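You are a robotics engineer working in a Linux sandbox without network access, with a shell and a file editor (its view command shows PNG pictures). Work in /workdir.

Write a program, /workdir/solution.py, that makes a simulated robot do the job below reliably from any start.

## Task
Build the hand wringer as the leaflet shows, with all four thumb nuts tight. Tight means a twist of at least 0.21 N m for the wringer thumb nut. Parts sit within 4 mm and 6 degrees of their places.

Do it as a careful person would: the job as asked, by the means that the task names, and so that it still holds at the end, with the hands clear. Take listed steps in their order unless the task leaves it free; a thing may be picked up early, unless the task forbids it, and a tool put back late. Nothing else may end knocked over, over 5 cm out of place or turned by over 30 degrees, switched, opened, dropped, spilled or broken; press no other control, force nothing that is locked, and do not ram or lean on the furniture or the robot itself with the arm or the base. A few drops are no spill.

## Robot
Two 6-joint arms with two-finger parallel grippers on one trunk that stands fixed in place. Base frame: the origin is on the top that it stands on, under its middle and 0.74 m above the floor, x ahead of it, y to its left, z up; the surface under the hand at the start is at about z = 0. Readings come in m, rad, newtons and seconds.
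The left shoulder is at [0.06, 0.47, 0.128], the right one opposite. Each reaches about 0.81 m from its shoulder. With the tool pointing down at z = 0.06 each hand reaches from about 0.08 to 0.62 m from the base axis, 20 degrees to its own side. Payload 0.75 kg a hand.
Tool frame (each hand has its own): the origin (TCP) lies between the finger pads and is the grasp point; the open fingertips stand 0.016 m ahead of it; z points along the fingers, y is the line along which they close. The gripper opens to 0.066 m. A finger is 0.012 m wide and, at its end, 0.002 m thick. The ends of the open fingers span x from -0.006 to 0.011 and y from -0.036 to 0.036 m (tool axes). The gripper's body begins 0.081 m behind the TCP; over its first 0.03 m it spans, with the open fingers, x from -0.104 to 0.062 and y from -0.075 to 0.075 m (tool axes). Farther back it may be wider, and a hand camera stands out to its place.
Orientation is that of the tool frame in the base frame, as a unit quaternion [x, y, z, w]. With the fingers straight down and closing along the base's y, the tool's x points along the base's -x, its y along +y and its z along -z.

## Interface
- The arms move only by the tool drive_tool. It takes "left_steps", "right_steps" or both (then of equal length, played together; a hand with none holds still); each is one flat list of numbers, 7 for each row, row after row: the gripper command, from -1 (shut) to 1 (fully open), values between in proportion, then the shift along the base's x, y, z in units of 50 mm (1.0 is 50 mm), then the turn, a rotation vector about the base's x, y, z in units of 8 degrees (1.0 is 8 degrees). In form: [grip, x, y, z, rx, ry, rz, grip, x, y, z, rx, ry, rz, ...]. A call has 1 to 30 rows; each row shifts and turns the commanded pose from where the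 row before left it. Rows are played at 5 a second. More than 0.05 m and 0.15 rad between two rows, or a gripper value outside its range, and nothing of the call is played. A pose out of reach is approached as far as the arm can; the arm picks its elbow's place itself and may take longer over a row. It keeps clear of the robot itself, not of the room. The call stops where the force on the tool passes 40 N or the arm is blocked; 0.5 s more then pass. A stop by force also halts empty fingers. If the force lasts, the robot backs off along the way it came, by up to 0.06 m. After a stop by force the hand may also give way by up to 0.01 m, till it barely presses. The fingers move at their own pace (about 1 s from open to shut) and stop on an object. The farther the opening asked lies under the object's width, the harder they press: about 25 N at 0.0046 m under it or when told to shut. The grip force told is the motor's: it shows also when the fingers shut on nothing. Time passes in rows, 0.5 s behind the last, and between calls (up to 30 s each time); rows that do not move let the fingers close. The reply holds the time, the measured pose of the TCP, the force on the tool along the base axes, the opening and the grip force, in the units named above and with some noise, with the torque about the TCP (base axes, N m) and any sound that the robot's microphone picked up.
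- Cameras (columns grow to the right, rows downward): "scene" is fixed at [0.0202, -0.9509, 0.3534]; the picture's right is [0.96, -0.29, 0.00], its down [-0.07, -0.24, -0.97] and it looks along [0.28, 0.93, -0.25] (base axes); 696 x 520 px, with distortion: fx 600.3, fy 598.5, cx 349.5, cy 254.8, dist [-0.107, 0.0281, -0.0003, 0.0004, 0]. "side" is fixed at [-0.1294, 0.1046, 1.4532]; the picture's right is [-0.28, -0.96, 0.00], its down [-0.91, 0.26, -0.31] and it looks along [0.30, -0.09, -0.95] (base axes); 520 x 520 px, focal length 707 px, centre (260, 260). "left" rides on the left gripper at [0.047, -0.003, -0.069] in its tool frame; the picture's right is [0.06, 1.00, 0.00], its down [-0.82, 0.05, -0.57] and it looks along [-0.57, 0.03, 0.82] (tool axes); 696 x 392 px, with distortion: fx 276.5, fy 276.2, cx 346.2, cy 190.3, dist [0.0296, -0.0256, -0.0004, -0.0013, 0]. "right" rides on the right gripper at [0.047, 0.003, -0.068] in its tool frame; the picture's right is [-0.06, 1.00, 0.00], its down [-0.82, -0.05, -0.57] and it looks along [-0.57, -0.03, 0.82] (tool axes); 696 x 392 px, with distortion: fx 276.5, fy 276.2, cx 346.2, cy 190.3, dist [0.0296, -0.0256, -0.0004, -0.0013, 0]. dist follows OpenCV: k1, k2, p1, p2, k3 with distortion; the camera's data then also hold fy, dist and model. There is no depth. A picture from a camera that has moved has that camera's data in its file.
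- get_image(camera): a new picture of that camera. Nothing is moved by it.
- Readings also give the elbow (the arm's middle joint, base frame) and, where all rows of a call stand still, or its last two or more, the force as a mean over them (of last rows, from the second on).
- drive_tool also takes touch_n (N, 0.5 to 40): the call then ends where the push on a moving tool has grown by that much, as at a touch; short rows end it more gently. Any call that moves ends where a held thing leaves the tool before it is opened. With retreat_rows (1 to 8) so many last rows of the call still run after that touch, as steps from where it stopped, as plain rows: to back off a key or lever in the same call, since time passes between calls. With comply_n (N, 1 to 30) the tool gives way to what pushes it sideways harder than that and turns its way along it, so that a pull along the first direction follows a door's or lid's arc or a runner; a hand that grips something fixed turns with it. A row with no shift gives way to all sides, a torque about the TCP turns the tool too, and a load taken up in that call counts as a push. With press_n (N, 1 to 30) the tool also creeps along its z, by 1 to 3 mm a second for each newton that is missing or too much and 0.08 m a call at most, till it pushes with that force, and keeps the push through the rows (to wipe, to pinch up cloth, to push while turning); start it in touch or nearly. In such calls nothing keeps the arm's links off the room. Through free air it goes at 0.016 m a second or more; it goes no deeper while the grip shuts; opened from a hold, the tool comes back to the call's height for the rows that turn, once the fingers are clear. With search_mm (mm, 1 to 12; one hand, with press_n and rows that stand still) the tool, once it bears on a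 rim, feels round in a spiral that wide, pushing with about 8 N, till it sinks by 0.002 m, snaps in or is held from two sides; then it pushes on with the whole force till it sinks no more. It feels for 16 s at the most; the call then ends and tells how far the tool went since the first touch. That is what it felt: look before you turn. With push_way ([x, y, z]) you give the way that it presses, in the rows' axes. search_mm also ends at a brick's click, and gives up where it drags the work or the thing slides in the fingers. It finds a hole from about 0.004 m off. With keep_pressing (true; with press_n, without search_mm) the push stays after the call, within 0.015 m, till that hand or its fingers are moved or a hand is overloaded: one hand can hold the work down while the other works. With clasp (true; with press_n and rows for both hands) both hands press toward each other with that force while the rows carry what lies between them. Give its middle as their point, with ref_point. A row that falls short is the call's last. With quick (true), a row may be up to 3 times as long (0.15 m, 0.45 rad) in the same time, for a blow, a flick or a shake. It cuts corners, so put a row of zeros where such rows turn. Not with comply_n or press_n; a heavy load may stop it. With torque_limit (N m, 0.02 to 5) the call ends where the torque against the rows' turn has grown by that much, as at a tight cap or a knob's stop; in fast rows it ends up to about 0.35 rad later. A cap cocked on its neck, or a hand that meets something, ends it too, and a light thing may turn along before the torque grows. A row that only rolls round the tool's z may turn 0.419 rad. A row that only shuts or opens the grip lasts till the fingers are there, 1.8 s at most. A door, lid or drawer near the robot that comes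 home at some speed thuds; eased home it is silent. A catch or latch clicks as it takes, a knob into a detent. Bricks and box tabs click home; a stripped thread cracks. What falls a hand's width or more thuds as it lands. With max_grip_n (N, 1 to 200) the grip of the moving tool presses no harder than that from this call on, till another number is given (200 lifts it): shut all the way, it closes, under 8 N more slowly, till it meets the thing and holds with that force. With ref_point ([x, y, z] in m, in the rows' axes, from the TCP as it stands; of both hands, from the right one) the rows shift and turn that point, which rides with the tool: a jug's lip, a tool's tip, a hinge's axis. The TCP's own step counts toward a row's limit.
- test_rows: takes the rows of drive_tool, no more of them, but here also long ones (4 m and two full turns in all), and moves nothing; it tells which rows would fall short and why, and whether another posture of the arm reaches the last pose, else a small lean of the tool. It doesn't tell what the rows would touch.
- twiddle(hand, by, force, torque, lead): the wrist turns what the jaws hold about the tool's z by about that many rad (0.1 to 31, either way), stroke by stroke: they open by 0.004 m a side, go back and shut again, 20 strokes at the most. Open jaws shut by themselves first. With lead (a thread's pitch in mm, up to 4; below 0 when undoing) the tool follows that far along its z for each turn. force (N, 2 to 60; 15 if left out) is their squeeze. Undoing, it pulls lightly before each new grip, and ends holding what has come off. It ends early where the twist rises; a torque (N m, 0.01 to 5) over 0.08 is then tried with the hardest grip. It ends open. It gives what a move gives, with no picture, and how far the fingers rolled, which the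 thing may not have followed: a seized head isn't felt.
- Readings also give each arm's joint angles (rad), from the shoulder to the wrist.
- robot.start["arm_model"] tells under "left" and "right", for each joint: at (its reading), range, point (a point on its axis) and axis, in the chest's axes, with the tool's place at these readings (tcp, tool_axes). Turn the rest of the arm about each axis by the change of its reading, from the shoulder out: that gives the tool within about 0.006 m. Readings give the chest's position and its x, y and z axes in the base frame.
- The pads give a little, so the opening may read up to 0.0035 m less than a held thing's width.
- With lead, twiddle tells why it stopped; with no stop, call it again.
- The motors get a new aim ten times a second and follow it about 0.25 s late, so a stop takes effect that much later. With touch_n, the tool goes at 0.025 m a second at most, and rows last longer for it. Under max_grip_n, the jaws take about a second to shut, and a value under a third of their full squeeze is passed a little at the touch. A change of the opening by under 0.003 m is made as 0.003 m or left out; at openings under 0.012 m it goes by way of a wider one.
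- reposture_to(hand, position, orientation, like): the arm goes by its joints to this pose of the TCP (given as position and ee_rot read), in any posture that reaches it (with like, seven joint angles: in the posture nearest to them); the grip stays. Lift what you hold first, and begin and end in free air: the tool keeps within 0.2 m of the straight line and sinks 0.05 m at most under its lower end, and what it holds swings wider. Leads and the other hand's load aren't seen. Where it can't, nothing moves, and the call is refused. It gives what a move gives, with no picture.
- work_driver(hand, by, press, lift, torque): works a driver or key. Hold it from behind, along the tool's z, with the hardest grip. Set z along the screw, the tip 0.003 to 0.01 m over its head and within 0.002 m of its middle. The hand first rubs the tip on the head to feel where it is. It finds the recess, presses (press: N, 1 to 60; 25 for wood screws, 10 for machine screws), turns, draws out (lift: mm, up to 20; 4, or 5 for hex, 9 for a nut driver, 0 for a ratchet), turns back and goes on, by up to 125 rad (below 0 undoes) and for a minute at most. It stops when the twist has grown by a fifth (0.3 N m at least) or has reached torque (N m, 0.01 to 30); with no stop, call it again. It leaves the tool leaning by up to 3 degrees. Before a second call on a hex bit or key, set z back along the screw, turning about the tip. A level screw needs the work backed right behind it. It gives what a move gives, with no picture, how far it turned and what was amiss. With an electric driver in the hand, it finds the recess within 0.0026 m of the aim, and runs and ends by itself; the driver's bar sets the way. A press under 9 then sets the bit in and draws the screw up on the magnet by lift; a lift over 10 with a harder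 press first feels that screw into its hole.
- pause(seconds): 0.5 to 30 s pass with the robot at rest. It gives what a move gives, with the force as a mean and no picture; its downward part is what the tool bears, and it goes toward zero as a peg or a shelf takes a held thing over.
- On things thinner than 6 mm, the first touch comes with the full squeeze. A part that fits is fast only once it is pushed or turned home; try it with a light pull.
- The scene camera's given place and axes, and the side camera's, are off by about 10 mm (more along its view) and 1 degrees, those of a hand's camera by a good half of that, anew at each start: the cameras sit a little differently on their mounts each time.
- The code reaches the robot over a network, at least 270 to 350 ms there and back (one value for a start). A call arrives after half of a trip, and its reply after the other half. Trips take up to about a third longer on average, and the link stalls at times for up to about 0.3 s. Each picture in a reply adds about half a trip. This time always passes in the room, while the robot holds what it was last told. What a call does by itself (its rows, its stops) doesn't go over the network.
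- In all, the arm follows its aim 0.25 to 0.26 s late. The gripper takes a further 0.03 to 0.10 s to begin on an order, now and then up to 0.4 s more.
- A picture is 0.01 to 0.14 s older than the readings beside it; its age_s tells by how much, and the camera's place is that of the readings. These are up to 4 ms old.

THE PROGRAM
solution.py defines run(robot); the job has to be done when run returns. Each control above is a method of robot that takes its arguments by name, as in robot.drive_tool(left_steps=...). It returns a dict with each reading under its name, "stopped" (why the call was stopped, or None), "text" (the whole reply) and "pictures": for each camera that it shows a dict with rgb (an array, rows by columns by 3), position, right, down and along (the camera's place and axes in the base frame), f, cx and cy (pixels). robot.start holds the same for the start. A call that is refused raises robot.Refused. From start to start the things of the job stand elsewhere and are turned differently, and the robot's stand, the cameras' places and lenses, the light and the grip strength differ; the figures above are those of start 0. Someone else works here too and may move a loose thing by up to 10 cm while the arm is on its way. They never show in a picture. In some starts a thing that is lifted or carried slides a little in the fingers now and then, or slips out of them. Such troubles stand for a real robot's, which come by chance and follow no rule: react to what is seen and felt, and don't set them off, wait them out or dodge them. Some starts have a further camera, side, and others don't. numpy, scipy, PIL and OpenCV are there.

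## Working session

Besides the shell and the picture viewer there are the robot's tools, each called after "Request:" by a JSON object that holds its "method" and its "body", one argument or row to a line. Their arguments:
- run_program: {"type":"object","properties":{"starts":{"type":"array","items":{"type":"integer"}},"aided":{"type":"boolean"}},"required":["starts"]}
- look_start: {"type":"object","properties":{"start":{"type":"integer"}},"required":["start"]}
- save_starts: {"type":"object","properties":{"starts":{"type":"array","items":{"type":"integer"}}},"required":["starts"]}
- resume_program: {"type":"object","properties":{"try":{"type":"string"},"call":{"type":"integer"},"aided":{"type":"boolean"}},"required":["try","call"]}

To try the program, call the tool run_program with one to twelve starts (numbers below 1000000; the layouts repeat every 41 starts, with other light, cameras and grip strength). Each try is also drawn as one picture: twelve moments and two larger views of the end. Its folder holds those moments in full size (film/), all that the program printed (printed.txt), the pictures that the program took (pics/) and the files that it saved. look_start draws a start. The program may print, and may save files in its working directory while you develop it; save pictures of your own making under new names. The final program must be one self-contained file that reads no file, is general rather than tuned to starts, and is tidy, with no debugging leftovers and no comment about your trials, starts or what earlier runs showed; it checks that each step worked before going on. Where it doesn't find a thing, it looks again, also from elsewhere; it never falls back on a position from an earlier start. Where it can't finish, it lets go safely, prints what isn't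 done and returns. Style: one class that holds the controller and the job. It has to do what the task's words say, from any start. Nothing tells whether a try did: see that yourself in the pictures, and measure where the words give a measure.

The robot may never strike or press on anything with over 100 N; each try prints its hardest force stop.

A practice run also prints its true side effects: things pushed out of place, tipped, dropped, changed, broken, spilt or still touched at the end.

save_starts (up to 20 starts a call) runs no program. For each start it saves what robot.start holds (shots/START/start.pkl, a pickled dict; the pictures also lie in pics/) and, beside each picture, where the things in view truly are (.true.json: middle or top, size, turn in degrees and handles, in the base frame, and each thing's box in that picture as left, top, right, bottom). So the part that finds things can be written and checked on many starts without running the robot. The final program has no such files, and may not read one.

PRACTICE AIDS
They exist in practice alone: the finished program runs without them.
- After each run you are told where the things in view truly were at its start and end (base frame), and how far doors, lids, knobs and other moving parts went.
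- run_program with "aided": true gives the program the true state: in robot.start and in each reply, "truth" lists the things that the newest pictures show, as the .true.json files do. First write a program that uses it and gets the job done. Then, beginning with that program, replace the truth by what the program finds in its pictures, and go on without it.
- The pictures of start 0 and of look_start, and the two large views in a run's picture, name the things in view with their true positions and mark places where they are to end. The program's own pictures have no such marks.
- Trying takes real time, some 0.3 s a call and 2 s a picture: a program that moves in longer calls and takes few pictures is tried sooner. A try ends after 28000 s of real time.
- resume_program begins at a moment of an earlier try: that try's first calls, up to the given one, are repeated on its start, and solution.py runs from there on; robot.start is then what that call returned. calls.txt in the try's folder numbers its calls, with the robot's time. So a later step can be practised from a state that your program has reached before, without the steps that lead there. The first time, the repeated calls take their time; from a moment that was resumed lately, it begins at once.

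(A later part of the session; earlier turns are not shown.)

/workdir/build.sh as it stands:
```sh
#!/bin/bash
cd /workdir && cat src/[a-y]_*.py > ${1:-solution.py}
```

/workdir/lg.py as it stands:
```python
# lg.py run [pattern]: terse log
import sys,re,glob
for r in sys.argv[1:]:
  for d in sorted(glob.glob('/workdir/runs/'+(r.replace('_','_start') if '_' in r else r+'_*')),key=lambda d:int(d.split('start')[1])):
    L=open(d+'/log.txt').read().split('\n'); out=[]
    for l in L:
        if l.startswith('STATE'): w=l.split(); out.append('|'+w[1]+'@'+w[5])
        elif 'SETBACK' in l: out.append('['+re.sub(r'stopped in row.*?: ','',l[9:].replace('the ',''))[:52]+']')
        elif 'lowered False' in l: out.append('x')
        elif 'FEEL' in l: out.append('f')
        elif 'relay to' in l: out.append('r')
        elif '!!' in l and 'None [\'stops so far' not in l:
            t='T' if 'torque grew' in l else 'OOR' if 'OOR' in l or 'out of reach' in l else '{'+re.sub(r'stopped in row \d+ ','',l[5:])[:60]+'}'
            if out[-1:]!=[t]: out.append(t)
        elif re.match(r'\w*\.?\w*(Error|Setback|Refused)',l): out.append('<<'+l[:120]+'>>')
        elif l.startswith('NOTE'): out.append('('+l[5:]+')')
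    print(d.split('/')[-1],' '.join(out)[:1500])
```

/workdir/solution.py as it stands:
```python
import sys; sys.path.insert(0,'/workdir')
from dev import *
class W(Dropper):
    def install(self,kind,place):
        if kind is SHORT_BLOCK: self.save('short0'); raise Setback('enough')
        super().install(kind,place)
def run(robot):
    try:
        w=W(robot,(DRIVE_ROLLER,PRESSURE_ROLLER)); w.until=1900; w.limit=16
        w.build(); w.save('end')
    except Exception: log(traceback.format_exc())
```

Request:
{"method": "run_program", "body": {
  "starts": [211,212,219,222,223,224,225,226,227,228,229,230],
  "aided": true
}}

```text
start 211: the program ran to its end; ended at 382 s after 147 calls; force stops 0; side effects: none; picture: runs/035_start211/film.png
truly, at the start (base frame, m): drip pan middle [0.229, -0.058, 0.018], turned 112.0 degrees; drive roller middle [0.327, 0.277, 0.05], turned -90.0 degrees; pressure roller middle [0.247, 0.29, 0.05], turned -90.0 degrees; tall bearing block middle [0.385, -0.23, 0.029], turned 12.0 degrees; short bearing block middle [0.377, -0.438, 0.017], turned 58.0 degrees; tall bearing block middle [0.489, -0.428, 0.029], turned -147.0 degrees; short bearing block middle [0.512, -0.359, 0.019], turned -97.0 degrees; wringer yoke middle [0.501, 0.362, 0.019], turned -102.0 degrees; rubber buffer middle [0.335, -0.364, 0.019], turned -102.0 degrees; rubber buffer middle [0.373, -0.156, 0.019], turned 121.0 degrees; rubber buffer middle [0.309, -0.288, 0.019], turned 158.0 degrees; rubber buffer middle [0.239, -0.408, 0.019], turned -62.0 degrees; wringer thumb nut middle [0.467, -0.262, 0.017], turned 148.0 degrees; wringer thumb nut middle [0.192, -0.234, 0.017], turned 169.0 degrees; wringer thumb nut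 middle [0.2, -0.315, 0.017], turned -54.0 degrees; wringer thumb nut middle [0.267, -0.323, 0.017], turned -167.0 degrees
truly, at the end (base frame, m): drip pan middle [0.423, 0.0, 0.032], turned 90.0 degrees; drive roller middle [0.285, 0.29, 0.034], turned -88.0 degrees; pressure roller middle [0.247, 0.29, 0.05], turned -90.0 degrees; tall bearing block middle [0.385, -0.23, 0.029], turned 12.0 degrees; short bearing block middle [0.377, -0.438, 0.017], turned 58.0 degrees; tall bearing block middle [0.489, -0.428, 0.029], turned -147.0 degrees; short bearing block middle [0.512, -0.359, 0.019], turned -97.0 degrees; wringer yoke middle [0.501, 0.362, 0.019], turned -102.0 degrees; rubber buffer middle [0.335, -0.364, 0.019], turned -102.0 degrees; rubber buffer middle [0.373, -0.156, 0.019], turned 121.0 degrees; rubber buffer middle [0.309, -0.288, 0.019], turned 158.0 degrees; rubber buffer middle [0.239, -0.408, 0.019], turned -62.0 degrees; wringer thumb nut middle [0.467, -0.262, 0.017], turned 148.0 degrees; wringer thumb nut middle [0.192, -0.234, 0.017], turned 169.0 degrees; wringer thumb nut middle [0.2, -0.315, 0.017], turned -54.0 degrees; wringer thumb nut middle [0.267, -0.323, 0.017], turned -167.0 degrees

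start 212: the program ran to its end; ended at 1090 s after 412 calls; force stops 0; side effects: none; picture: runs/035_start212/film.png
truly, at the start (base frame, m): drip pan middle [0.233, 0.008, 0.018], turned 135.0 degrees; drive roller middle [0.327, 0.277, 0.05], turned -90.0 degrees; pressure roller middle [0.247, 0.29, 0.05], turned -90.0 degrees; tall bearing block middle [0.413, -0.261, 0.029], turned 70.0 degrees; short bearing block middle [0.254, -0.394, 0.019], turned -68.0 degrees; tall bearing block middle [0.509, -0.455, 0.01], turned 121.0 degrees; short bearing block middle [0.511, -0.312, 0.019], turned -84.0 degrees; wringer yoke middle [0.523, 0.3, 0.019], turned -163.0 degrees; rubber buffer middle [0.44, -0.143, 0.019], turned 82.0 degrees; rubber buffer middle [0.299, -0.132, 0.019], turned 105.0 degrees; rubber buffer middle [0.166, -0.249, 0.008], turned -87.0 degrees; rubber buffer middle [0.174, -0.36, 0.008], turned -86.0 degrees; wringer thumb nut middle [0.44, -0.315, 0.017], turned 167.0 degrees; wringer thumb nut middle [0.179, -0.146, 0.012], turned -79.0 degrees; wringer thumb nut middle [0.33, -0.286, 0.017], turned 104.0 degrees; wringer thumb nut middle [0.33, -0.402, 0.017], turned -54.0 degrees
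truly, at the end (base frame, m): drip pan middle [0.425, -0.002, 0.032], turned 90.0 degrees; drive roller middle [0.423, -0.013, 0.064], turned -90.0 degrees; pressure roller middle [0.424, -0.002, 0.105], turned 90.0 degrees; tall bearing block middle [0.424, 0.098, 0.085], turned 90.0 degrees; short bearing block middle [0.254, -0.394, 0.019], turned -68.0 degrees; tall bearing block middle [0.424, -0.099, 0.085], turned 90.0 degrees; short bearing block middle [0.511, -0.312, 0.019], turned -84.0 degrees; wringer yoke middle [0.523, 0.3, 0.019], turned -163.0 degrees; rubber buffer middle [0.233, -0.09, 0.019], turned -145.0 degrees; rubber buffer middle [0.299, -0.132, 0.019], turned 105.0 degrees; rubber buffer middle [0.166, -0.249, 0.008], turned -87.0 degrees; rubber buffer middle [0.174, -0.36, 0.008], turned -86.0 degrees; wringer thumb nut middle [0.44, -0.315, 0.017], turned 167.0 degrees; wringer thumb nut middle [0.179, -0.146, 0.011], turned -78.0 degrees; wringer thumb nut middle [0.33, -0.286, 0.017], turned 104.0 degrees; wringer thumb nut middle [0.33, -0.402, 0.017], turned -54.0 degrees
Not done: short bearing block: 2 not fitted; rubber buffer: 4 not fitted; yoke: 1 not fitted; thumb nut: 4 not fitted; thumb nut: 4 not shown to be tight

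start 219: the program ran to its end; ended at 614 s after 264 calls; force stops 0; side effects: none; picture: runs/035_start219/film.png
truly, at the start (base frame, m): drip pan middle [0.276, 0.005, 0.018], turned -79.0 degrees; drive roller middle [0.327, 0.277, 0.05], turned -90.0 degrees; pressure roller middle [0.247, 0.29, 0.05], turned -90.0 degrees; tall bearing block middle [0.442, -0.18, 0.029], turned 37.0 degrees; short bearing block middle [0.259, -0.201, 0.019], turned 147.0 degrees; tall bearing block middle [0.278, -0.414, 0.029], turned -176.0 degrees; short bearing block middle [0.354, -0.221, 0.019], turned 104.0 degrees; wringer yoke middle [0.448, 0.28, 0.019], turned -90.0 degrees; rubber buffer middle [0.189, 0.02, 0.019], turned -46.0 degrees; rubber buffer middle [0.193, -0.086, 0.019], turned 26.0 degrees; rubber buffer middle [0.369, -0.163, 0.019], turned 171.0 degrees; rubber buffer middle [0.514, -0.385, 0.019], turned -8.0 degrees; wringer thumb nut middle [0.18, -0.14, 0.012], turned -77.0 degrees; wringer thumb nut middle [0.191, -0.191, 0.017], turned -165.0 degrees; wringer thumb nut middle [0.283, -0.329, 0.017], turned 87.0 degrees; wringer thumb nut middle [0.218, -0.429, 0.017], turned -48.0 degrees
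truly, at the end (base frame, m): drip pan middle [0.422, 0.002, 0.032], turned -90.0 degrees; drive roller middle [0.423, -0.014, 0.064], turned -90.0 degrees; pressure roller middle [0.423, -0.002, 0.105], turned -90.0 degrees; tall bearing block middle [0.423, -0.099, 0.085], turned -90.0 degrees; short bearing block middle [0.259, -0.201, 0.019], turned 147.0 degrees; tall bearing block middle [0.423, 0.098, 0.085], turned -90.0 degrees; short bearing block middle [0.354, -0.221, 0.019], turned 104.0 degrees; wringer yoke middle [0.448, 0.28, 0.019], turned -90.0 degrees; rubber buffer middle [0.189, 0.02, 0.019], turned -46.0 degrees; rubber buffer middle [0.193, -0.086, 0.019], turned 26.0 degrees; rubber buffer middle [0.369, -0.163, 0.019], turned 171.0 degrees; rubber buffer middle [0.514, -0.385, 0.019], turned -8.0 degrees; wringer thumb nut middle [0.179, -0.14, 0.012], turned -79.0 degrees; wringer thumb nut middle [0.191, -0.191, 0.017], turned -165.0 degrees; wringer thumb nut middle [0.283, -0.329, 0.017], turned 87.0 degrees; wringer thumb nut middle [0.218, -0.429, 0.017], turned -48.0 degrees
Not done: short bearing block: 2 not fitted; rubber buffer: 4 not fitted; yoke: 1 not fitted; thumb nut: 4 not fitted; thumb nut: 4 not shown to be tight

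start 222: the program ran to its end; ended at 680 s after 276 calls; force stops 0; side effects: none; picture: runs/035_start222/film.png
truly, at the start (base frame, m): drip pan middle [0.246, 0.091, 0.018], turned 4.0 degrees; drive roller middle [0.327, 0.277, 0.05], turned -90.0 degrees; pressure roller middle [0.247, 0.29, 0.05], turned -90.0 degrees; tall bearing block middle [0.344, -0.268, 0.029], turned 154.0 degrees; short bearing block middle [0.258, -0.327, 0.019], turned -109.0 degrees; tall bearing block middle [0.475, -0.26, 0.029], turned 42.0 degrees; short bearing block middle [0.479, -0.426, 0.019], turned 14.0 degrees; wringer yoke middle [0.455, 0.299, 0.019], turned 100.0 degrees; rubber buffer middle [0.243, -0.408, 0.019], turned 80.0 degrees; rubber buffer middle [0.413, -0.415, 0.019], turned 171.0 degrees; rubber buffer middle [0.143, -0.34, 0.01], turned 80.0 degrees; rubber buffer middle [0.198, -0.135, 0.019], turned 90.0 degrees; wringer thumb nut middle [0.178, -0.216, 0.01], turned -118.0 degrees; wringer thumb nut middle [0.485, -0.155, 0.017], turned 79.0 degrees; wringer thumb nut middle [0.37, -0.424, 0.017], turned -113.0 degrees; wringer thumb nut middle [0.262, -0.189, 0.017], turned -119.0 degrees
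truly, at the end (base frame, m): drip pan middle [0.422, 0.0, 0.032], turned -90.0 degrees; drive roller middle [0.424, -0.014, 0.064], turned -90.0 degrees; pressure roller middle [0.424, 0.001, 0.105], turned 90.0 degrees; tall bearing block middle [0.424, 0.098, 0.085], turned 90.0 degrees; short bearing block middle [0.258, -0.327, 0.019], turned -109.0 degrees; tall bearing block middle [0.424, -0.099, 0.085], turned -90.0 degrees; short bearing block middle [0.479, -0.426, 0.019], turned 14.0 degrees; wringer yoke middle [0.455, 0.299, 0.019], turned 100.0 degrees; rubber buffer middle [0.243, -0.408, 0.019], turned 80.0 degrees; rubber buffer middle [0.413, -0.415, 0.019], turned 171.0 degrees; rubber buffer middle [0.143, -0.34, 0.01], turned 80.0 degrees; rubber buffer middle [0.198, -0.135, 0.019], turned 90.0 degrees; wringer thumb nut middle [0.178, -0.216, 0.01], turned -118.0 degrees; wringer thumb nut middle [0.485, -0.155, 0.017], turned 79.0 degrees; wringer thumb nut middle [0.37, -0.424, 0.017], turned -113.0 degrees; wringer thumb nut middle [0.262, -0.189, 0.017], turned -119.0 degrees
Not done: short bearing block: 2 not fitted; rubber buffer: 4 not fitted; yoke: 1 not fitted; thumb nut: 4 not fitted; thumb nut: 4 not shown to be tight

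start 223: the program ran to its end; ended at 1904 s after 580 calls; force stops 0; side effects: none; picture: runs/035_start223/film.png
truly, at the start (base frame, m): drip pan middle [0.228, -0.011, 0.018], turned 6.0 degrees; drive roller middle [0.327, 0.277, 0.05], turned -90.0 degrees; pressure roller middle [0.247, 0.29, 0.05], turned -90.0 degrees; tall bearing block middle [0.15, -0.131, 0.01], turned -98.0 degrees; short bearing block middle [0.496, -0.428, 0.019], turned -94.0 degrees; tall bearing block middle [0.158, -0.268, 0.01], turned -167.0 degrees; short bearing block middle [0.513, -0.322, 0.019], turned 77.0 degrees; wringer yoke middle [0.448, 0.28, 0.019], turned -90.0 degrees; rubber buffer middle [0.363, -0.293, 0.019], turned 129.0 degrees; rubber buffer middle [0.451, -0.236, 0.019], turned 66.0 degrees; rubber buffer middle [0.201, -0.333, 0.019], turned 114.0 degrees; rubber buffer middle [0.491, -0.264, 0.019], turned 163.0 degrees; wringer thumb nut middle [0.295, -0.352, 0.017], turned -26.0 degrees; wringer thumb nut middle [0.411, -0.484, 0.008], turned 139.0 degrees; wringer thumb nut middle [0.393, -0.194, 0.017], turned -136.0 degrees; wringer thumb nut middle [0.225, -0.419, 0.017], turned 103.0 degrees
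truly, at the end (base frame, m): drip pan middle [0.424, 0.0, 0.032], turned 90.0 degrees; drive roller middle [0.442, -0.009, 0.072], turned -90.0 degrees; pressure roller middle [0.247, 0.29, 0.05], turned -90.0 degrees; tall bearing block middle [0.15, -0.131, 0.01], turned -98.0 degrees; short bearing block middle [0.496, -0.428, 0.019], turned -94.0 degrees; tall bearing block middle [0.158, -0.268, 0.01], turned -167.0 degrees; short bearing block middle [0.513, -0.322, 0.019], turned 77.0 degrees; wringer yoke middle [0.448, 0.28, 0.019], turned -90.0 degrees; rubber buffer middle [0.363, -0.293, 0.019], turned 129.0 degrees; rubber buffer middle [0.451, -0.236, 0.019], turned 66.0 degrees; rubber buffer middle [0.201, -0.333, 0.019], turned 114.0 degrees; rubber buffer middle [0.491, -0.264, 0.019], turned 163.0 degrees; wringer thumb nut middle [0.295, -0.352, 0.017], turned -26.0 degrees; wringer thumb nut middle [0.411, -0.484, 0.008], turned 139.0 degrees; wringer thumb nut middle [0.393, -0.194, 0.017], turned -136.0 degrees; wringer thumb nut middle [0.225, -0.419, 0.017], turned 103.0 degrees

start 224: the program ran to its end; ended at 729 s after 320 calls; force stops 0; side effects: none; picture: runs/035_start224/film.png
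truly, at the start (base frame, m): drip pan middle [0.217, 0.021, 0.018], turned 54.0 degrees; drive roller middle [0.327, 0.277, 0.05], turned -90.0 degrees; pressure roller middle [0.247, 0.29, 0.05], turned -90.0 degrees; tall bearing block middle [0.422, -0.209, 0.029], turned 76.0 degrees; short bearing block middle [0.162, -0.163, 0.01], turned -175.0 degrees; tall bearing block middle [0.492, -0.229, 0.029], turned -173.0 degrees; short bearing block middle [0.49, -0.376, 0.019], turned 85.0 degrees; wringer yoke middle [0.448, 0.28, 0.019], turned -90.0 degrees; rubber buffer middle [0.322, -0.402, 0.019], turned 88.0 degrees; rubber buffer middle [0.426, -0.353, 0.019], turned 3.0 degrees; rubber buffer middle [0.253, -0.407, 0.019], turned 3.0 degrees; rubber buffer middle [0.178, -0.376, 0.01], turned 79.0 degrees; wringer thumb nut middle [0.336, -0.163, 0.017], turned -112.0 degrees; wringer thumb nut middle [0.374, -0.312, 0.017], turned 15.0 degrees; wringer thumb nut middle [0.386, -0.437, 0.013], turned 70.0 degrees; wringer thumb nut middle [0.193, -0.444, 0.014], turned -1.0 degrees
truly, at the end (base frame, m): drip pan middle [0.423, -0.001, 0.032], turned 90.0 degrees; drive roller middle [0.423, -0.014, 0.064], turned -90.0 degrees; pressure roller middle [0.423, 0.0, 0.105], turned 90.0 degrees; tall bearing block middle [0.423, 0.098, 0.085], turned -90.0 degrees; short bearing block middle [0.162, -0.163, 0.01], turned -175.0 degrees; tall bearing block middle [0.423, -0.099, 0.085], turned 90.0 degrees; short bearing block middle [0.49, -0.376, 0.019], turned 85.0 degrees; wringer yoke middle [0.448, 0.28, 0.019], turned -90.0 degrees; rubber buffer middle [0.322, -0.402, 0.019], turned 88.0 degrees; rubber buffer middle [0.426, -0.353,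 0.019], turned 3.0 degrees; rubber buffer middle [0.253, -0.407, 0.019], turned 3.0 degrees; rubber buffer middle [0.178, -0.376, 0.01], turned 79.0 degrees; wringer thumb nut middle [0.336, -0.163, 0.017], turned -112.0 degrees; wringer thumb nut middle [0.374, -0.312, 0.017], turned 16.0 degrees; wringer thumb nut middle [0.386, -0.437, 0.012], turned 69.0 degrees; wringer thumb nut middle [0.193, -0.444, 0.014], turned -1.0 degrees
Not done: short bearing block: 2 not fitted; rubber buffer: 4 not fitted; yoke: 1 not fitted; thumb nut: 4 not fitted; thumb nut: 4 not shown to be tight

start 225: the program ran to its end; ended at 612 s after 252 calls; force stops 0; side effects: none; picture: runs/035_start225/film.png
truly, at the start (base frame, m): drip pan middle [0.225, 0.048, 0.018], turned 85.0 degrees; drive roller middle [0.327, 0.277, 0.05], turned -90.0 degrees; pressure roller middle [0.247, 0.29, 0.05], turned -90.0 degrees; tall bearing block middle [0.494, -0.267, 0.029], turned 148.0 degrees; short bearing block middle [0.393, -0.298, 0.019], turned -100.0 degrees; tall bearing block middle [0.317, -0.139, 0.029], turned 3.0 degrees; short bearing block middle [0.48, -0.377, 0.019], turned 50.0 degrees; wringer yoke middle [0.484, 0.37, 0.019], turned -111.0 degrees; rubber buffer middle [0.311, 0.118, 0.019], turned -51.0 degrees; rubber buffer middle [0.208, -0.143, 0.019], turned -94.0 degrees; rubber buffer middle [0.372, -0.422, 0.019], turned 126.0 degrees; rubber buffer middle [0.227, -0.355, 0.019], turned -150.0 degrees; wringer thumb nut middle [0.328, -0.409, 0.017], turned -156.0 degrees; wringer thumb nut middle [0.22, -0.42, 0.017], turned 113.0 degrees; wringer thumb nut middle [0.383, -0.232, 0.017], turned 103.0 degrees; wringer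 thumb nut middle [0.208, -0.191, 0.017], turned 64.0 degrees
truly, at the end (base frame, m): drip pan middle [0.424, 0.0, 0.032], turned 90.0 degrees; drive roller middle [0.424, -0.014, 0.064], turned -90.0 degrees; pressure roller middle [0.423, -0.002, 0.105], turned -90.0 degrees; tall bearing block middle [0.424, -0.099, 0.085], turned 90.0 degrees; short bearing block middle [0.393, -0.298, 0.019], turned -100.0 degrees; tall bearing block middle [0.424, 0.098, 0.085], turned 90.0 degrees; short bearing block middle [0.48, -0.377, 0.019], turned 50.0 degrees; wringer yoke middle [0.484, 0.37, 0.019], turned -111.0 degrees; rubber buffer middle [0.235, -0.057, 0.019], turned -76.0 degrees; rubber buffer middle [0.208, -0.143, 0.019], turned -94.0 degrees; rubber buffer middle [0.372, -0.422, 0.019], turned 126.0 degrees; rubber buffer middle [0.227, -0.355, 0.019], turned -150.0 degrees; wringer thumb nut middle [0.328, -0.409, 0.017], turned -156.0 degrees; wringer thumb nut middle [0.22, -0.42, 0.017], turned 113.0 degrees; wringer thumb nut middle [0.383, -0.232, 0.017], turned 103.0 degrees; wringer thumb nut middle [0.208, -0.191, 0.017], turned 64.0 degrees
Not done: short bearing block: 2 not fitted; rubber buffer: 4 not fitted; yoke: 1 not fitted; thumb nut: 4 not fitted; thumb nut: 4 not shown to be tight

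start 226: the program ran to its end; ended at 623 s after 263 calls; force stops 0; side effects: none; picture: runs/035_start226/film.png
truly, at the start (base frame, m): drip pan middle [0.223, -0.005, 0.018], turned 159.0 degrees; drive roller middle [0.327, 0.327, 0.05], turned -90.0 degrees; pressure roller middle [0.247, 0.34, 0.05], turned -90.0 degrees; tall bearing block middle [0.374, -0.198, 0.029], turned -127.0 degrees; short bearing block middle [0.511, -0.229, 0.019], turned 11.0 degrees; tall bearing block middle [0.201, -0.258, 0.029], turned 61.0 degrees; short bearing block middle [0.409, -0.332, 0.019], turned -58.0 degrees; wringer yoke middle [0.429, 0.343, 0.019], turned 92.0 degrees; rubber buffer middle [0.252, -0.12, 0.019], turned 172.0 degrees; rubber buffer middle [0.18, -0.403, 0.008], turned -19.0 degrees; rubber buffer middle [0.267, -0.259, 0.019], turned -126.0 degrees; rubber buffer middle [0.236, -0.362, 0.019], turned 154.0 degrees; wringer thumb nut middle [0.207, 0.206, 0.017], turned 77.0 degrees; wringer thumb nut middle [0.461, -0.247, 0.017], turned -105.0 degrees; wringer thumb nut middle [0.189, -0.177, 0.017], turned 90.0 degrees; wringer thumb nut middle [0.194, -0.111, 0.017], turned -62.0 degrees
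truly, at the end (base frame, m): drip pan middle [0.423, 0.049, 0.032], turned 90.0 degrees; drive roller middle [0.423, 0.036, 0.064], turned -90.0 degrees; pressure roller middle [0.424, 0.048, 0.105], turned -90.0 degrees; tall bearing block middle [0.424, 0.148, 0.085], turned -90.0 degrees; short bearing block middle [0.511, -0.229, 0.019], turned 11.0 degrees; tall bearing block middle [0.424, -0.049, 0.085], turned 90.0 degrees; short bearing block middle [0.409, -0.332, 0.019], turned -58.0 degrees; wringer yoke middle [0.429, 0.343, 0.019], turned 92.0 degrees; rubber buffer middle [0.252, -0.12, 0.019], turned 172.0 degrees; rubber buffer middle [0.18, -0.403, 0.008], turned -19.0 degrees; rubber buffer middle [0.267, -0.259, 0.019], turned -126.0 degrees; rubber buffer middle [0.236, -0.362, 0.019], turned 154.0 degrees; wringer thumb nut middle [0.207, 0.206, 0.017], turned 77.0 degrees; wringer thumb nut middle [0.461, -0.247, 0.017], turned -105.0 degrees; wringer thumb nut middle [0.189, -0.177, 0.017], turned 90.0 degrees; wringer thumb nut middle [0.194, -0.111, 0.017], turned -62.0 degrees
Not done: short bearing block: 2 not fitted; rubber buffer: 4 not fitted; yoke: 1 not fitted; thumb nut: 4 not fitted; thumb nut: 4 not shown to be tight

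start 227: the program ran to its end; ended at 733 s after 298 calls; force stops 0; side effects: none; picture: runs/035_start227/film.png
truly, at the start (base frame, m): drip pan middle [0.186, -0.103, 0.017], turned -116.0 degrees; drive roller middle [0.327, 0.227, 0.05], turned -90.0 degrees; pressure roller middle [0.247, 0.24, 0.05], turned -90.0 degrees; tall bearing block middle [0.278, -0.298, 0.029], turned 69.0 degrees; short bearing block middle [0.444, -0.397, 0.019], turned 47.0 degrees; tall bearing block middle [0.321, -0.137, 0.029], turned -15.0 degrees; short bearing block middle [0.421, -0.24, 0.019], turned -38.0 degrees; wringer yoke middle [0.448, 0.23, 0.019], turned -90.0 degrees; rubber buffer middle [0.317, -0.05, 0.019], turned -19.0 degrees; rubber buffer middle [0.36, -0.349, 0.019], turned 57.0 degrees; rubber buffer middle [0.196, -0.279, 0.019], turned 121.0 degrees; rubber buffer middle [0.397, -0.479, 0.019], turned 109.0 degrees; wringer thumb nut middle [0.248, -0.23, 0.017], turned -90.0 degrees; wringer thumb nut middle [0.466, -0.49, 0.011], turned 159.0 degrees; wringer thumb nut middle [0.323, -0.487, 0.013], turned 29.0 degrees; wringer thumb nut middle [0.278, -0.41, 0.017], turned -78.0 degrees
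truly, at the end (base frame, m): drip pan middle [0.422, -0.051, 0.032], turned -90.0 degrees; drive roller middle [0.423, -0.064, 0.064], turned -90.0 degrees; pressure roller middle [0.424, -0.05, 0.105], turned 90.0 degrees; tall bearing block middle [0.424, -0.149, 0.085], turned -90.0 degrees; short bearing block middle [0.444, -0.397, 0.019], turned 47.0 degrees; tall bearing block middle [0.424, 0.048, 0.085], turned 90.0 degrees; short bearing block middle [0.421, -0.24, 0.019], turned -38.0 degrees; wringer yoke middle [0.448, 0.23, 0.019], turned -90.0 degrees; rubber buffer middle [0.317, -0.05, 0.019], turned -19.0 degrees; rubber buffer middle [0.36, -0.349, 0.019], turned 57.0 degrees; rubber buffer middle [0.196, -0.279, 0.019], turned 121.0 degrees; rubber buffer middle [0.397, -0.479, 0.019], turned 108.0 degrees; wringer thumb nut middle [0.248, -0.23, 0.017], turned -90.0 degrees; wringer thumb nut middle [0.466, -0.49, 0.011], turned 159.0 degrees; wringer thumb nut middle [0.323, -0.487, 0.013], turned 31.0 degrees; wringer thumb nut middle [0.278, -0.41, 0.017], turned -78.0 degrees
Not done: short bearing block: 2 not fitted; rubber buffer: 4 not fitted; yoke: 1 not fitted; thumb nut: 4 not fitted; thumb nut: 4 not shown to be tight

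start 228: the program ran to its end; ended at 756 s after 300 calls; force stops 0; side effects: none; picture: runs/035_start228/film.png
truly, at the start (base frame, m): drip pan middle [0.21, 0.046, 0.018], turned 147.0 degrees; drive roller middle [0.327, 0.277, 0.05], turned -90.0 degrees; pressure roller middle [0.247, 0.29, 0.05], turned -90.0 degrees; tall bearing block middle [0.292, -0.414, 0.029], turned -101.0 degrees; short bearing block middle [0.414, -0.261, 0.019], turned -177.0 degrees; tall bearing block middle [0.493, -0.316, 0.029], turned -113.0 degrees; short bearing block middle [0.453, -0.412, 0.019], turned 97.0 degrees; wringer yoke middle [0.443, 0.323, 0.019], turned 79.0 degrees; rubber buffer middle [0.316, -0.098, 0.019], turned 161.0 degrees; rubber buffer middle [0.414, -0.19, 0.019], turned -109.0 degrees; rubber buffer middle [0.275, -0.157, 0.019], turned 151.0 degrees; rubber buffer middle [0.37, -0.296, 0.019], turned 91.0 degrees; wringer thumb nut middle [0.326, -0.225, 0.017], turned 121.0 degrees; wringer thumb nut middle [0.32, -0.28, 0.017], turned -85.0 degrees; wringer thumb nut middle [0.196, -0.204, 0.017], turned -151.0 degrees; wringer thumb nut middle [0.358, -0.152, 0.017], turned 48.0 degrees
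truly, at the end (base frame, m): drip pan middle [0.423, -0.001, 0.032], turned 90.0 degrees; drive roller middle [0.424, -0.014, 0.064], turned -90.0 degrees; pressure roller middle [0.424, -0.002, 0.105], turned 90.0 degrees; tall bearing block middle [0.424, 0.098, 0.085], turned -90.0 degrees; short bearing block middle [0.414, -0.261, 0.019], turned -177.0 degrees; tall bearing block middle [0.424, -0.099, 0.085], turned 90.0 degrees; short bearing block middle [0.453, -0.412, 0.019], turned 97.0 degrees; wringer yoke middle [0.443, 0.323, 0.019], turned 79.0 degrees; rubber buffer middle [0.316, -0.098, 0.019], turned 160.0 degrees; rubber buffer middle [0.414, -0.19, 0.019], turned -110.0 degrees; rubber buffer middle [0.275, -0.157, 0.019], turned 151.0 degrees; rubber buffer middle [0.37, -0.296, 0.019], turned 91.0 degrees; wringer thumb nut middle [0.326, -0.225, 0.017], turned 121.0 degrees; wringer thumb nut middle [0.32, -0.28, 0.017], turned -85.0 degrees; wringer thumb nut middle [0.196, -0.204, 0.017], turned -151.0 degrees; wringer thumb nut middle [0.358, -0.152, 0.017], turned 48.0 degrees
Not done: short bearing block: 2 not fitted; rubber buffer: 4 not fitted; yoke: 1 not fitted; thumb nut: 4 not fitted; thumb nut: 4 not shown to be tight

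start 229: the program ran to its end; ended at 615 s after 261 calls; force stops 0; side effects: none; picture: runs/035_start229/film.png
truly, at the start (base frame, m): drip pan middle [0.185, -0.1, 0.017], turned 176.0 degrees; drive roller middle [0.327, 0.277, 0.05], turned -90.0 degrees; pressure roller middle [0.247, 0.29, 0.05], turned -90.0 degrees; tall bearing block middle [0.438, -0.436, 0.028], turned 3.0 degrees; short bearing block middle [0.486, -0.233, 0.019], turned -91.0 degrees; tall bearing block middle [0.39, -0.302, 0.029], turned 106.0 degrees; short bearing block middle [0.308, -0.376, 0.019], turned -6.0 degrees; wringer yoke middle [0.447, 0.369, 0.019], turned -81.0 degrees; rubber buffer middle [0.24, -0.409, 0.019], turned -28.0 degrees; rubber buffer middle [0.206, -0.314, 0.019], turned 90.0 degrees; rubber buffer middle [0.361, -0.352, 0.019], turned 58.0 degrees; rubber buffer middle [0.531, -0.364, 0.008], turned -84.0 degrees; wringer thumb nut middle [0.469, -0.169, 0.017], turned -147.0 degrees; wringer thumb nut middle [0.527, -0.32, 0.011], turned 17.0 degrees; wringer thumb nut middle [0.179, -0.188, 0.012], turned -101.0 degrees; wringer thumb nut middle [0.502, -0.44, 0.01], turned -177.0 degrees
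truly, at the end (base frame, m): drip pan middle [0.425, -0.002, 0.032], turned -90.0 degrees; drive roller middle [0.424, -0.014, 0.064], turned -90.0 degrees; pressure roller middle [0.424, -0.002, 0.105], turned 90.0 degrees; tall bearing block middle [0.423, -0.099, 0.085], turned 90.0 degrees; short bearing block middle [0.486, -0.233, 0.019], turned -91.0 degrees; tall bearing block middle [0.424, 0.098, 0.085], turned 90.0 degrees; short bearing block middle [0.308, -0.376, 0.019], turned -6.0 degrees; wringer yoke middle [0.447, 0.369, 0.019], turned -81.0 degrees; rubber buffer middle [0.24, -0.409, 0.019], turned -28.0 degrees; rubber buffer middle [0.206, -0.314, 0.019], turned 90.0 degrees; rubber buffer middle [0.361, -0.352, 0.019], turned 58.0 degrees; rubber buffer middle [0.531, -0.364, 0.008], turned -84.0 degrees; wringer thumb nut middle [0.469, -0.169, 0.017], turned -147.0 degrees; wringer thumb nut middle [0.528, -0.32, 0.011], turned 18.0 degrees; wringer thumb nut middle [0.179, -0.188, 0.011], turned -102.0 degrees; wringer thumb nut middle [0.502, -0.44, 0.01], turned -177.0 degrees
Not done: short bearing block: 2 not fitted; rubber buffer: 4 not fitted; yoke: 1 not fitted; thumb nut: 4 not fitted; thumb nut: 4 not shown to be tight

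start 230: the program ran to its end; ended at 682 s after 277 calls; force stops 0; side effects: none; picture: runs/035_start230/film.png
truly, at the start (base frame, m): drip pan middle [0.189, 0.018, 0.018], turned -115.0 degrees; drive roller middle [0.327, 0.227, 0.05], turned -90.0 degrees; pressure roller middle [0.247, 0.24, 0.05], turned -90.0 degrees; tall bearing block middle [0.177, -0.324, 0.027], turned 41.0 degrees; short bearing block middle [0.185, -0.214, 0.019], turned -38.0 degrees; tall bearing block middle [0.475, -0.508, 0.01], turned -170.0 degrees; short bearing block middle [0.402, -0.398, 0.019], turned 93.0 degrees; wringer yoke middle [0.498, 0.25, 0.019], turned -174.0 degrees; rubber buffer middle [0.192, -0.466, 0.019], turned 165.0 degrees; rubber buffer middle [0.333, -0.105, 0.019], turned 69.0 degrees; rubber buffer middle [0.267, -0.276, 0.019], turned 6.0 degrees; rubber buffer middle [0.167, -0.152, 0.008], turned 95.0 degrees; wringer thumb nut middle [0.296, 0.031, 0.017], turned -143.0 degrees; wringer thumb nut middle [0.337, -0.476, 0.017], turned -138.0 degrees; wringer thumb nut middle [0.512, -0.376, 0.017], turned -108.0 degrees; wringer thumb nut middle [0.248, -0.449, 0.017], turned -120.0 degrees
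truly, at the end (base frame, m): drip pan middle [0.423, -0.049, 0.032], turned -90.0 degrees; drive roller middle [0.424, -0.064, 0.064], turned -90.0 degrees; pressure roller middle [0.423, -0.052, 0.105], turned 90.0 degrees; tall bearing block middle [0.424, 0.048, 0.085], turned 90.0 degrees; short bearing block middle [0.185, -0.214, 0.018], turned -38.0 degrees; tall bearing block middle [0.424, -0.149, 0.085], turned 90.0 degrees; short bearing block middle [0.402, -0.398, 0.019], turned 93.0 degrees; wringer yoke middle [0.498, 0.25, 0.019], turned -174.0 degrees; rubber buffer middle [0.192, -0.466, 0.019], turned 165.0 degrees; rubber buffer middle [0.333, -0.105, 0.019], turned 69.0 degrees; rubber buffer middle [0.267, -0.276, 0.019], turned 6.0 degrees; rubber buffer middle [0.167, -0.152, 0.008], turned 95.0 degrees; wringer thumb nut middle [0.296, 0.031, 0.017], turned -143.0 degrees; wringer thumb nut middle [0.337, -0.476, 0.017], turned -138.0 degrees; wringer thumb nut middle [0.512, -0.376, 0.017], turned -108.0 degrees; wringer thumb nut middle [0.248, -0.449, 0.017], turned -120.0 degrees
Not done: short bearing block: 2 not fitted; rubber buffer: 4 not fitted; yoke: 1 not fitted; thumb nut: 4 not fitted; thumb nut: 4 not shown to be tight
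```

```bash
cd /workdir && ./build.sh && cp -r src src_035 2>/dev/null; wc -l solution.py; awk 'length>130' solution.py | wc -l; ls; python lg.py 035_211 035_223
```

```text
2302 solution.py
0
__pycache__
b1.py
b2.py
b3.py
bench.pkl
bench.py
build.sh
cache
crop.py
dev.py
e1.py
e2.py
ed.py
hb.py
hb2.py
hb3.py
hn.py
kin.py
lg.py
lt.py
lx.py
mkbench.py
models.py
nutx.py
old
p1.py
pics
pl.py
ps.py
rb.py
runs
sheet.py
shots
show.sh
solution.py
src
src_015
src_017
src_018
src_020
src_021
src_023
src_025
src_026
src_027
src_028
src_035
st1.py
start0
t10.py
t11.py
t12.py
t13.py
t14.py
t20.py
t21.py
t22.py
t9.py
tile.py
tmp_a.py
tr.py
truth.py
u1.py
u10.py
u11.py
u12.py
u13.py
u2.py
u3.py
u4.py
u5.py
u6.py
u7.py
u8.py
u9.py
v
v1.py
v2.py
vis.py
w1.py
w10.py
w2.py
w3.py
w4.py
w5.py
w6.py
w7.py
w8.py
w9.py
zoom.py
035_start211 |cal@46 |drip0@152 f |drive0@232 [drive roller is no longer where it was] (DROP drive 161) [left arm was stopped: dropped] (base [-2.21.50.][0.0.0.4]) (slidin False) [no hand can get at a drive roller] (makeroom drive roller) (aside pressure) [pressure roller is no longer where it was] [no hand can get at a drive roller] (makeroom drive roller) [no hand can get at a drive roller] (makeroom drive roller) [no hand can get at a drive roller] (makeroom drive roller) [no hand can get at a drive roller] (makeroom drive roller) [no hand can get at a drive roller] (makeroom drive roller) [no hand can get at a drive roller] (makeroom drive roller) [no hand can get at a drive roller] (makeroom drive roller) [no hand can get at a drive roller] (makeroom drive roller) [no hand can get at a drive roller] (makeroom drive roller) [no hand can get at a drive roller] (makeroom drive roller) [no hand can get at a drive roller] (makeroom drive roller) [no hand can get at a drive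 roller] <<RuntimeError: too many setbacks>>
035_start223 |cal@45 |drip0@142 f |drive0@222 (DROP drive 190) [left arm was stopped: dropped] (base [0.0.0.][0.0.0.]) (slidin False) (notinplace) (hangs None) (takenback) x {#174 (left hand): the held thing left the tool; the commande} [left arm was stopped: held thing left tool; commande] (base [0.0.0.][0.0.0.]) (slidin False) [there is no drive roller to be seen] (slidin False) [there is no drive roller to be seen] (slidin False) [there is no drive roller to be seen] (slidin False) <<RuntimeError: time up>>
```

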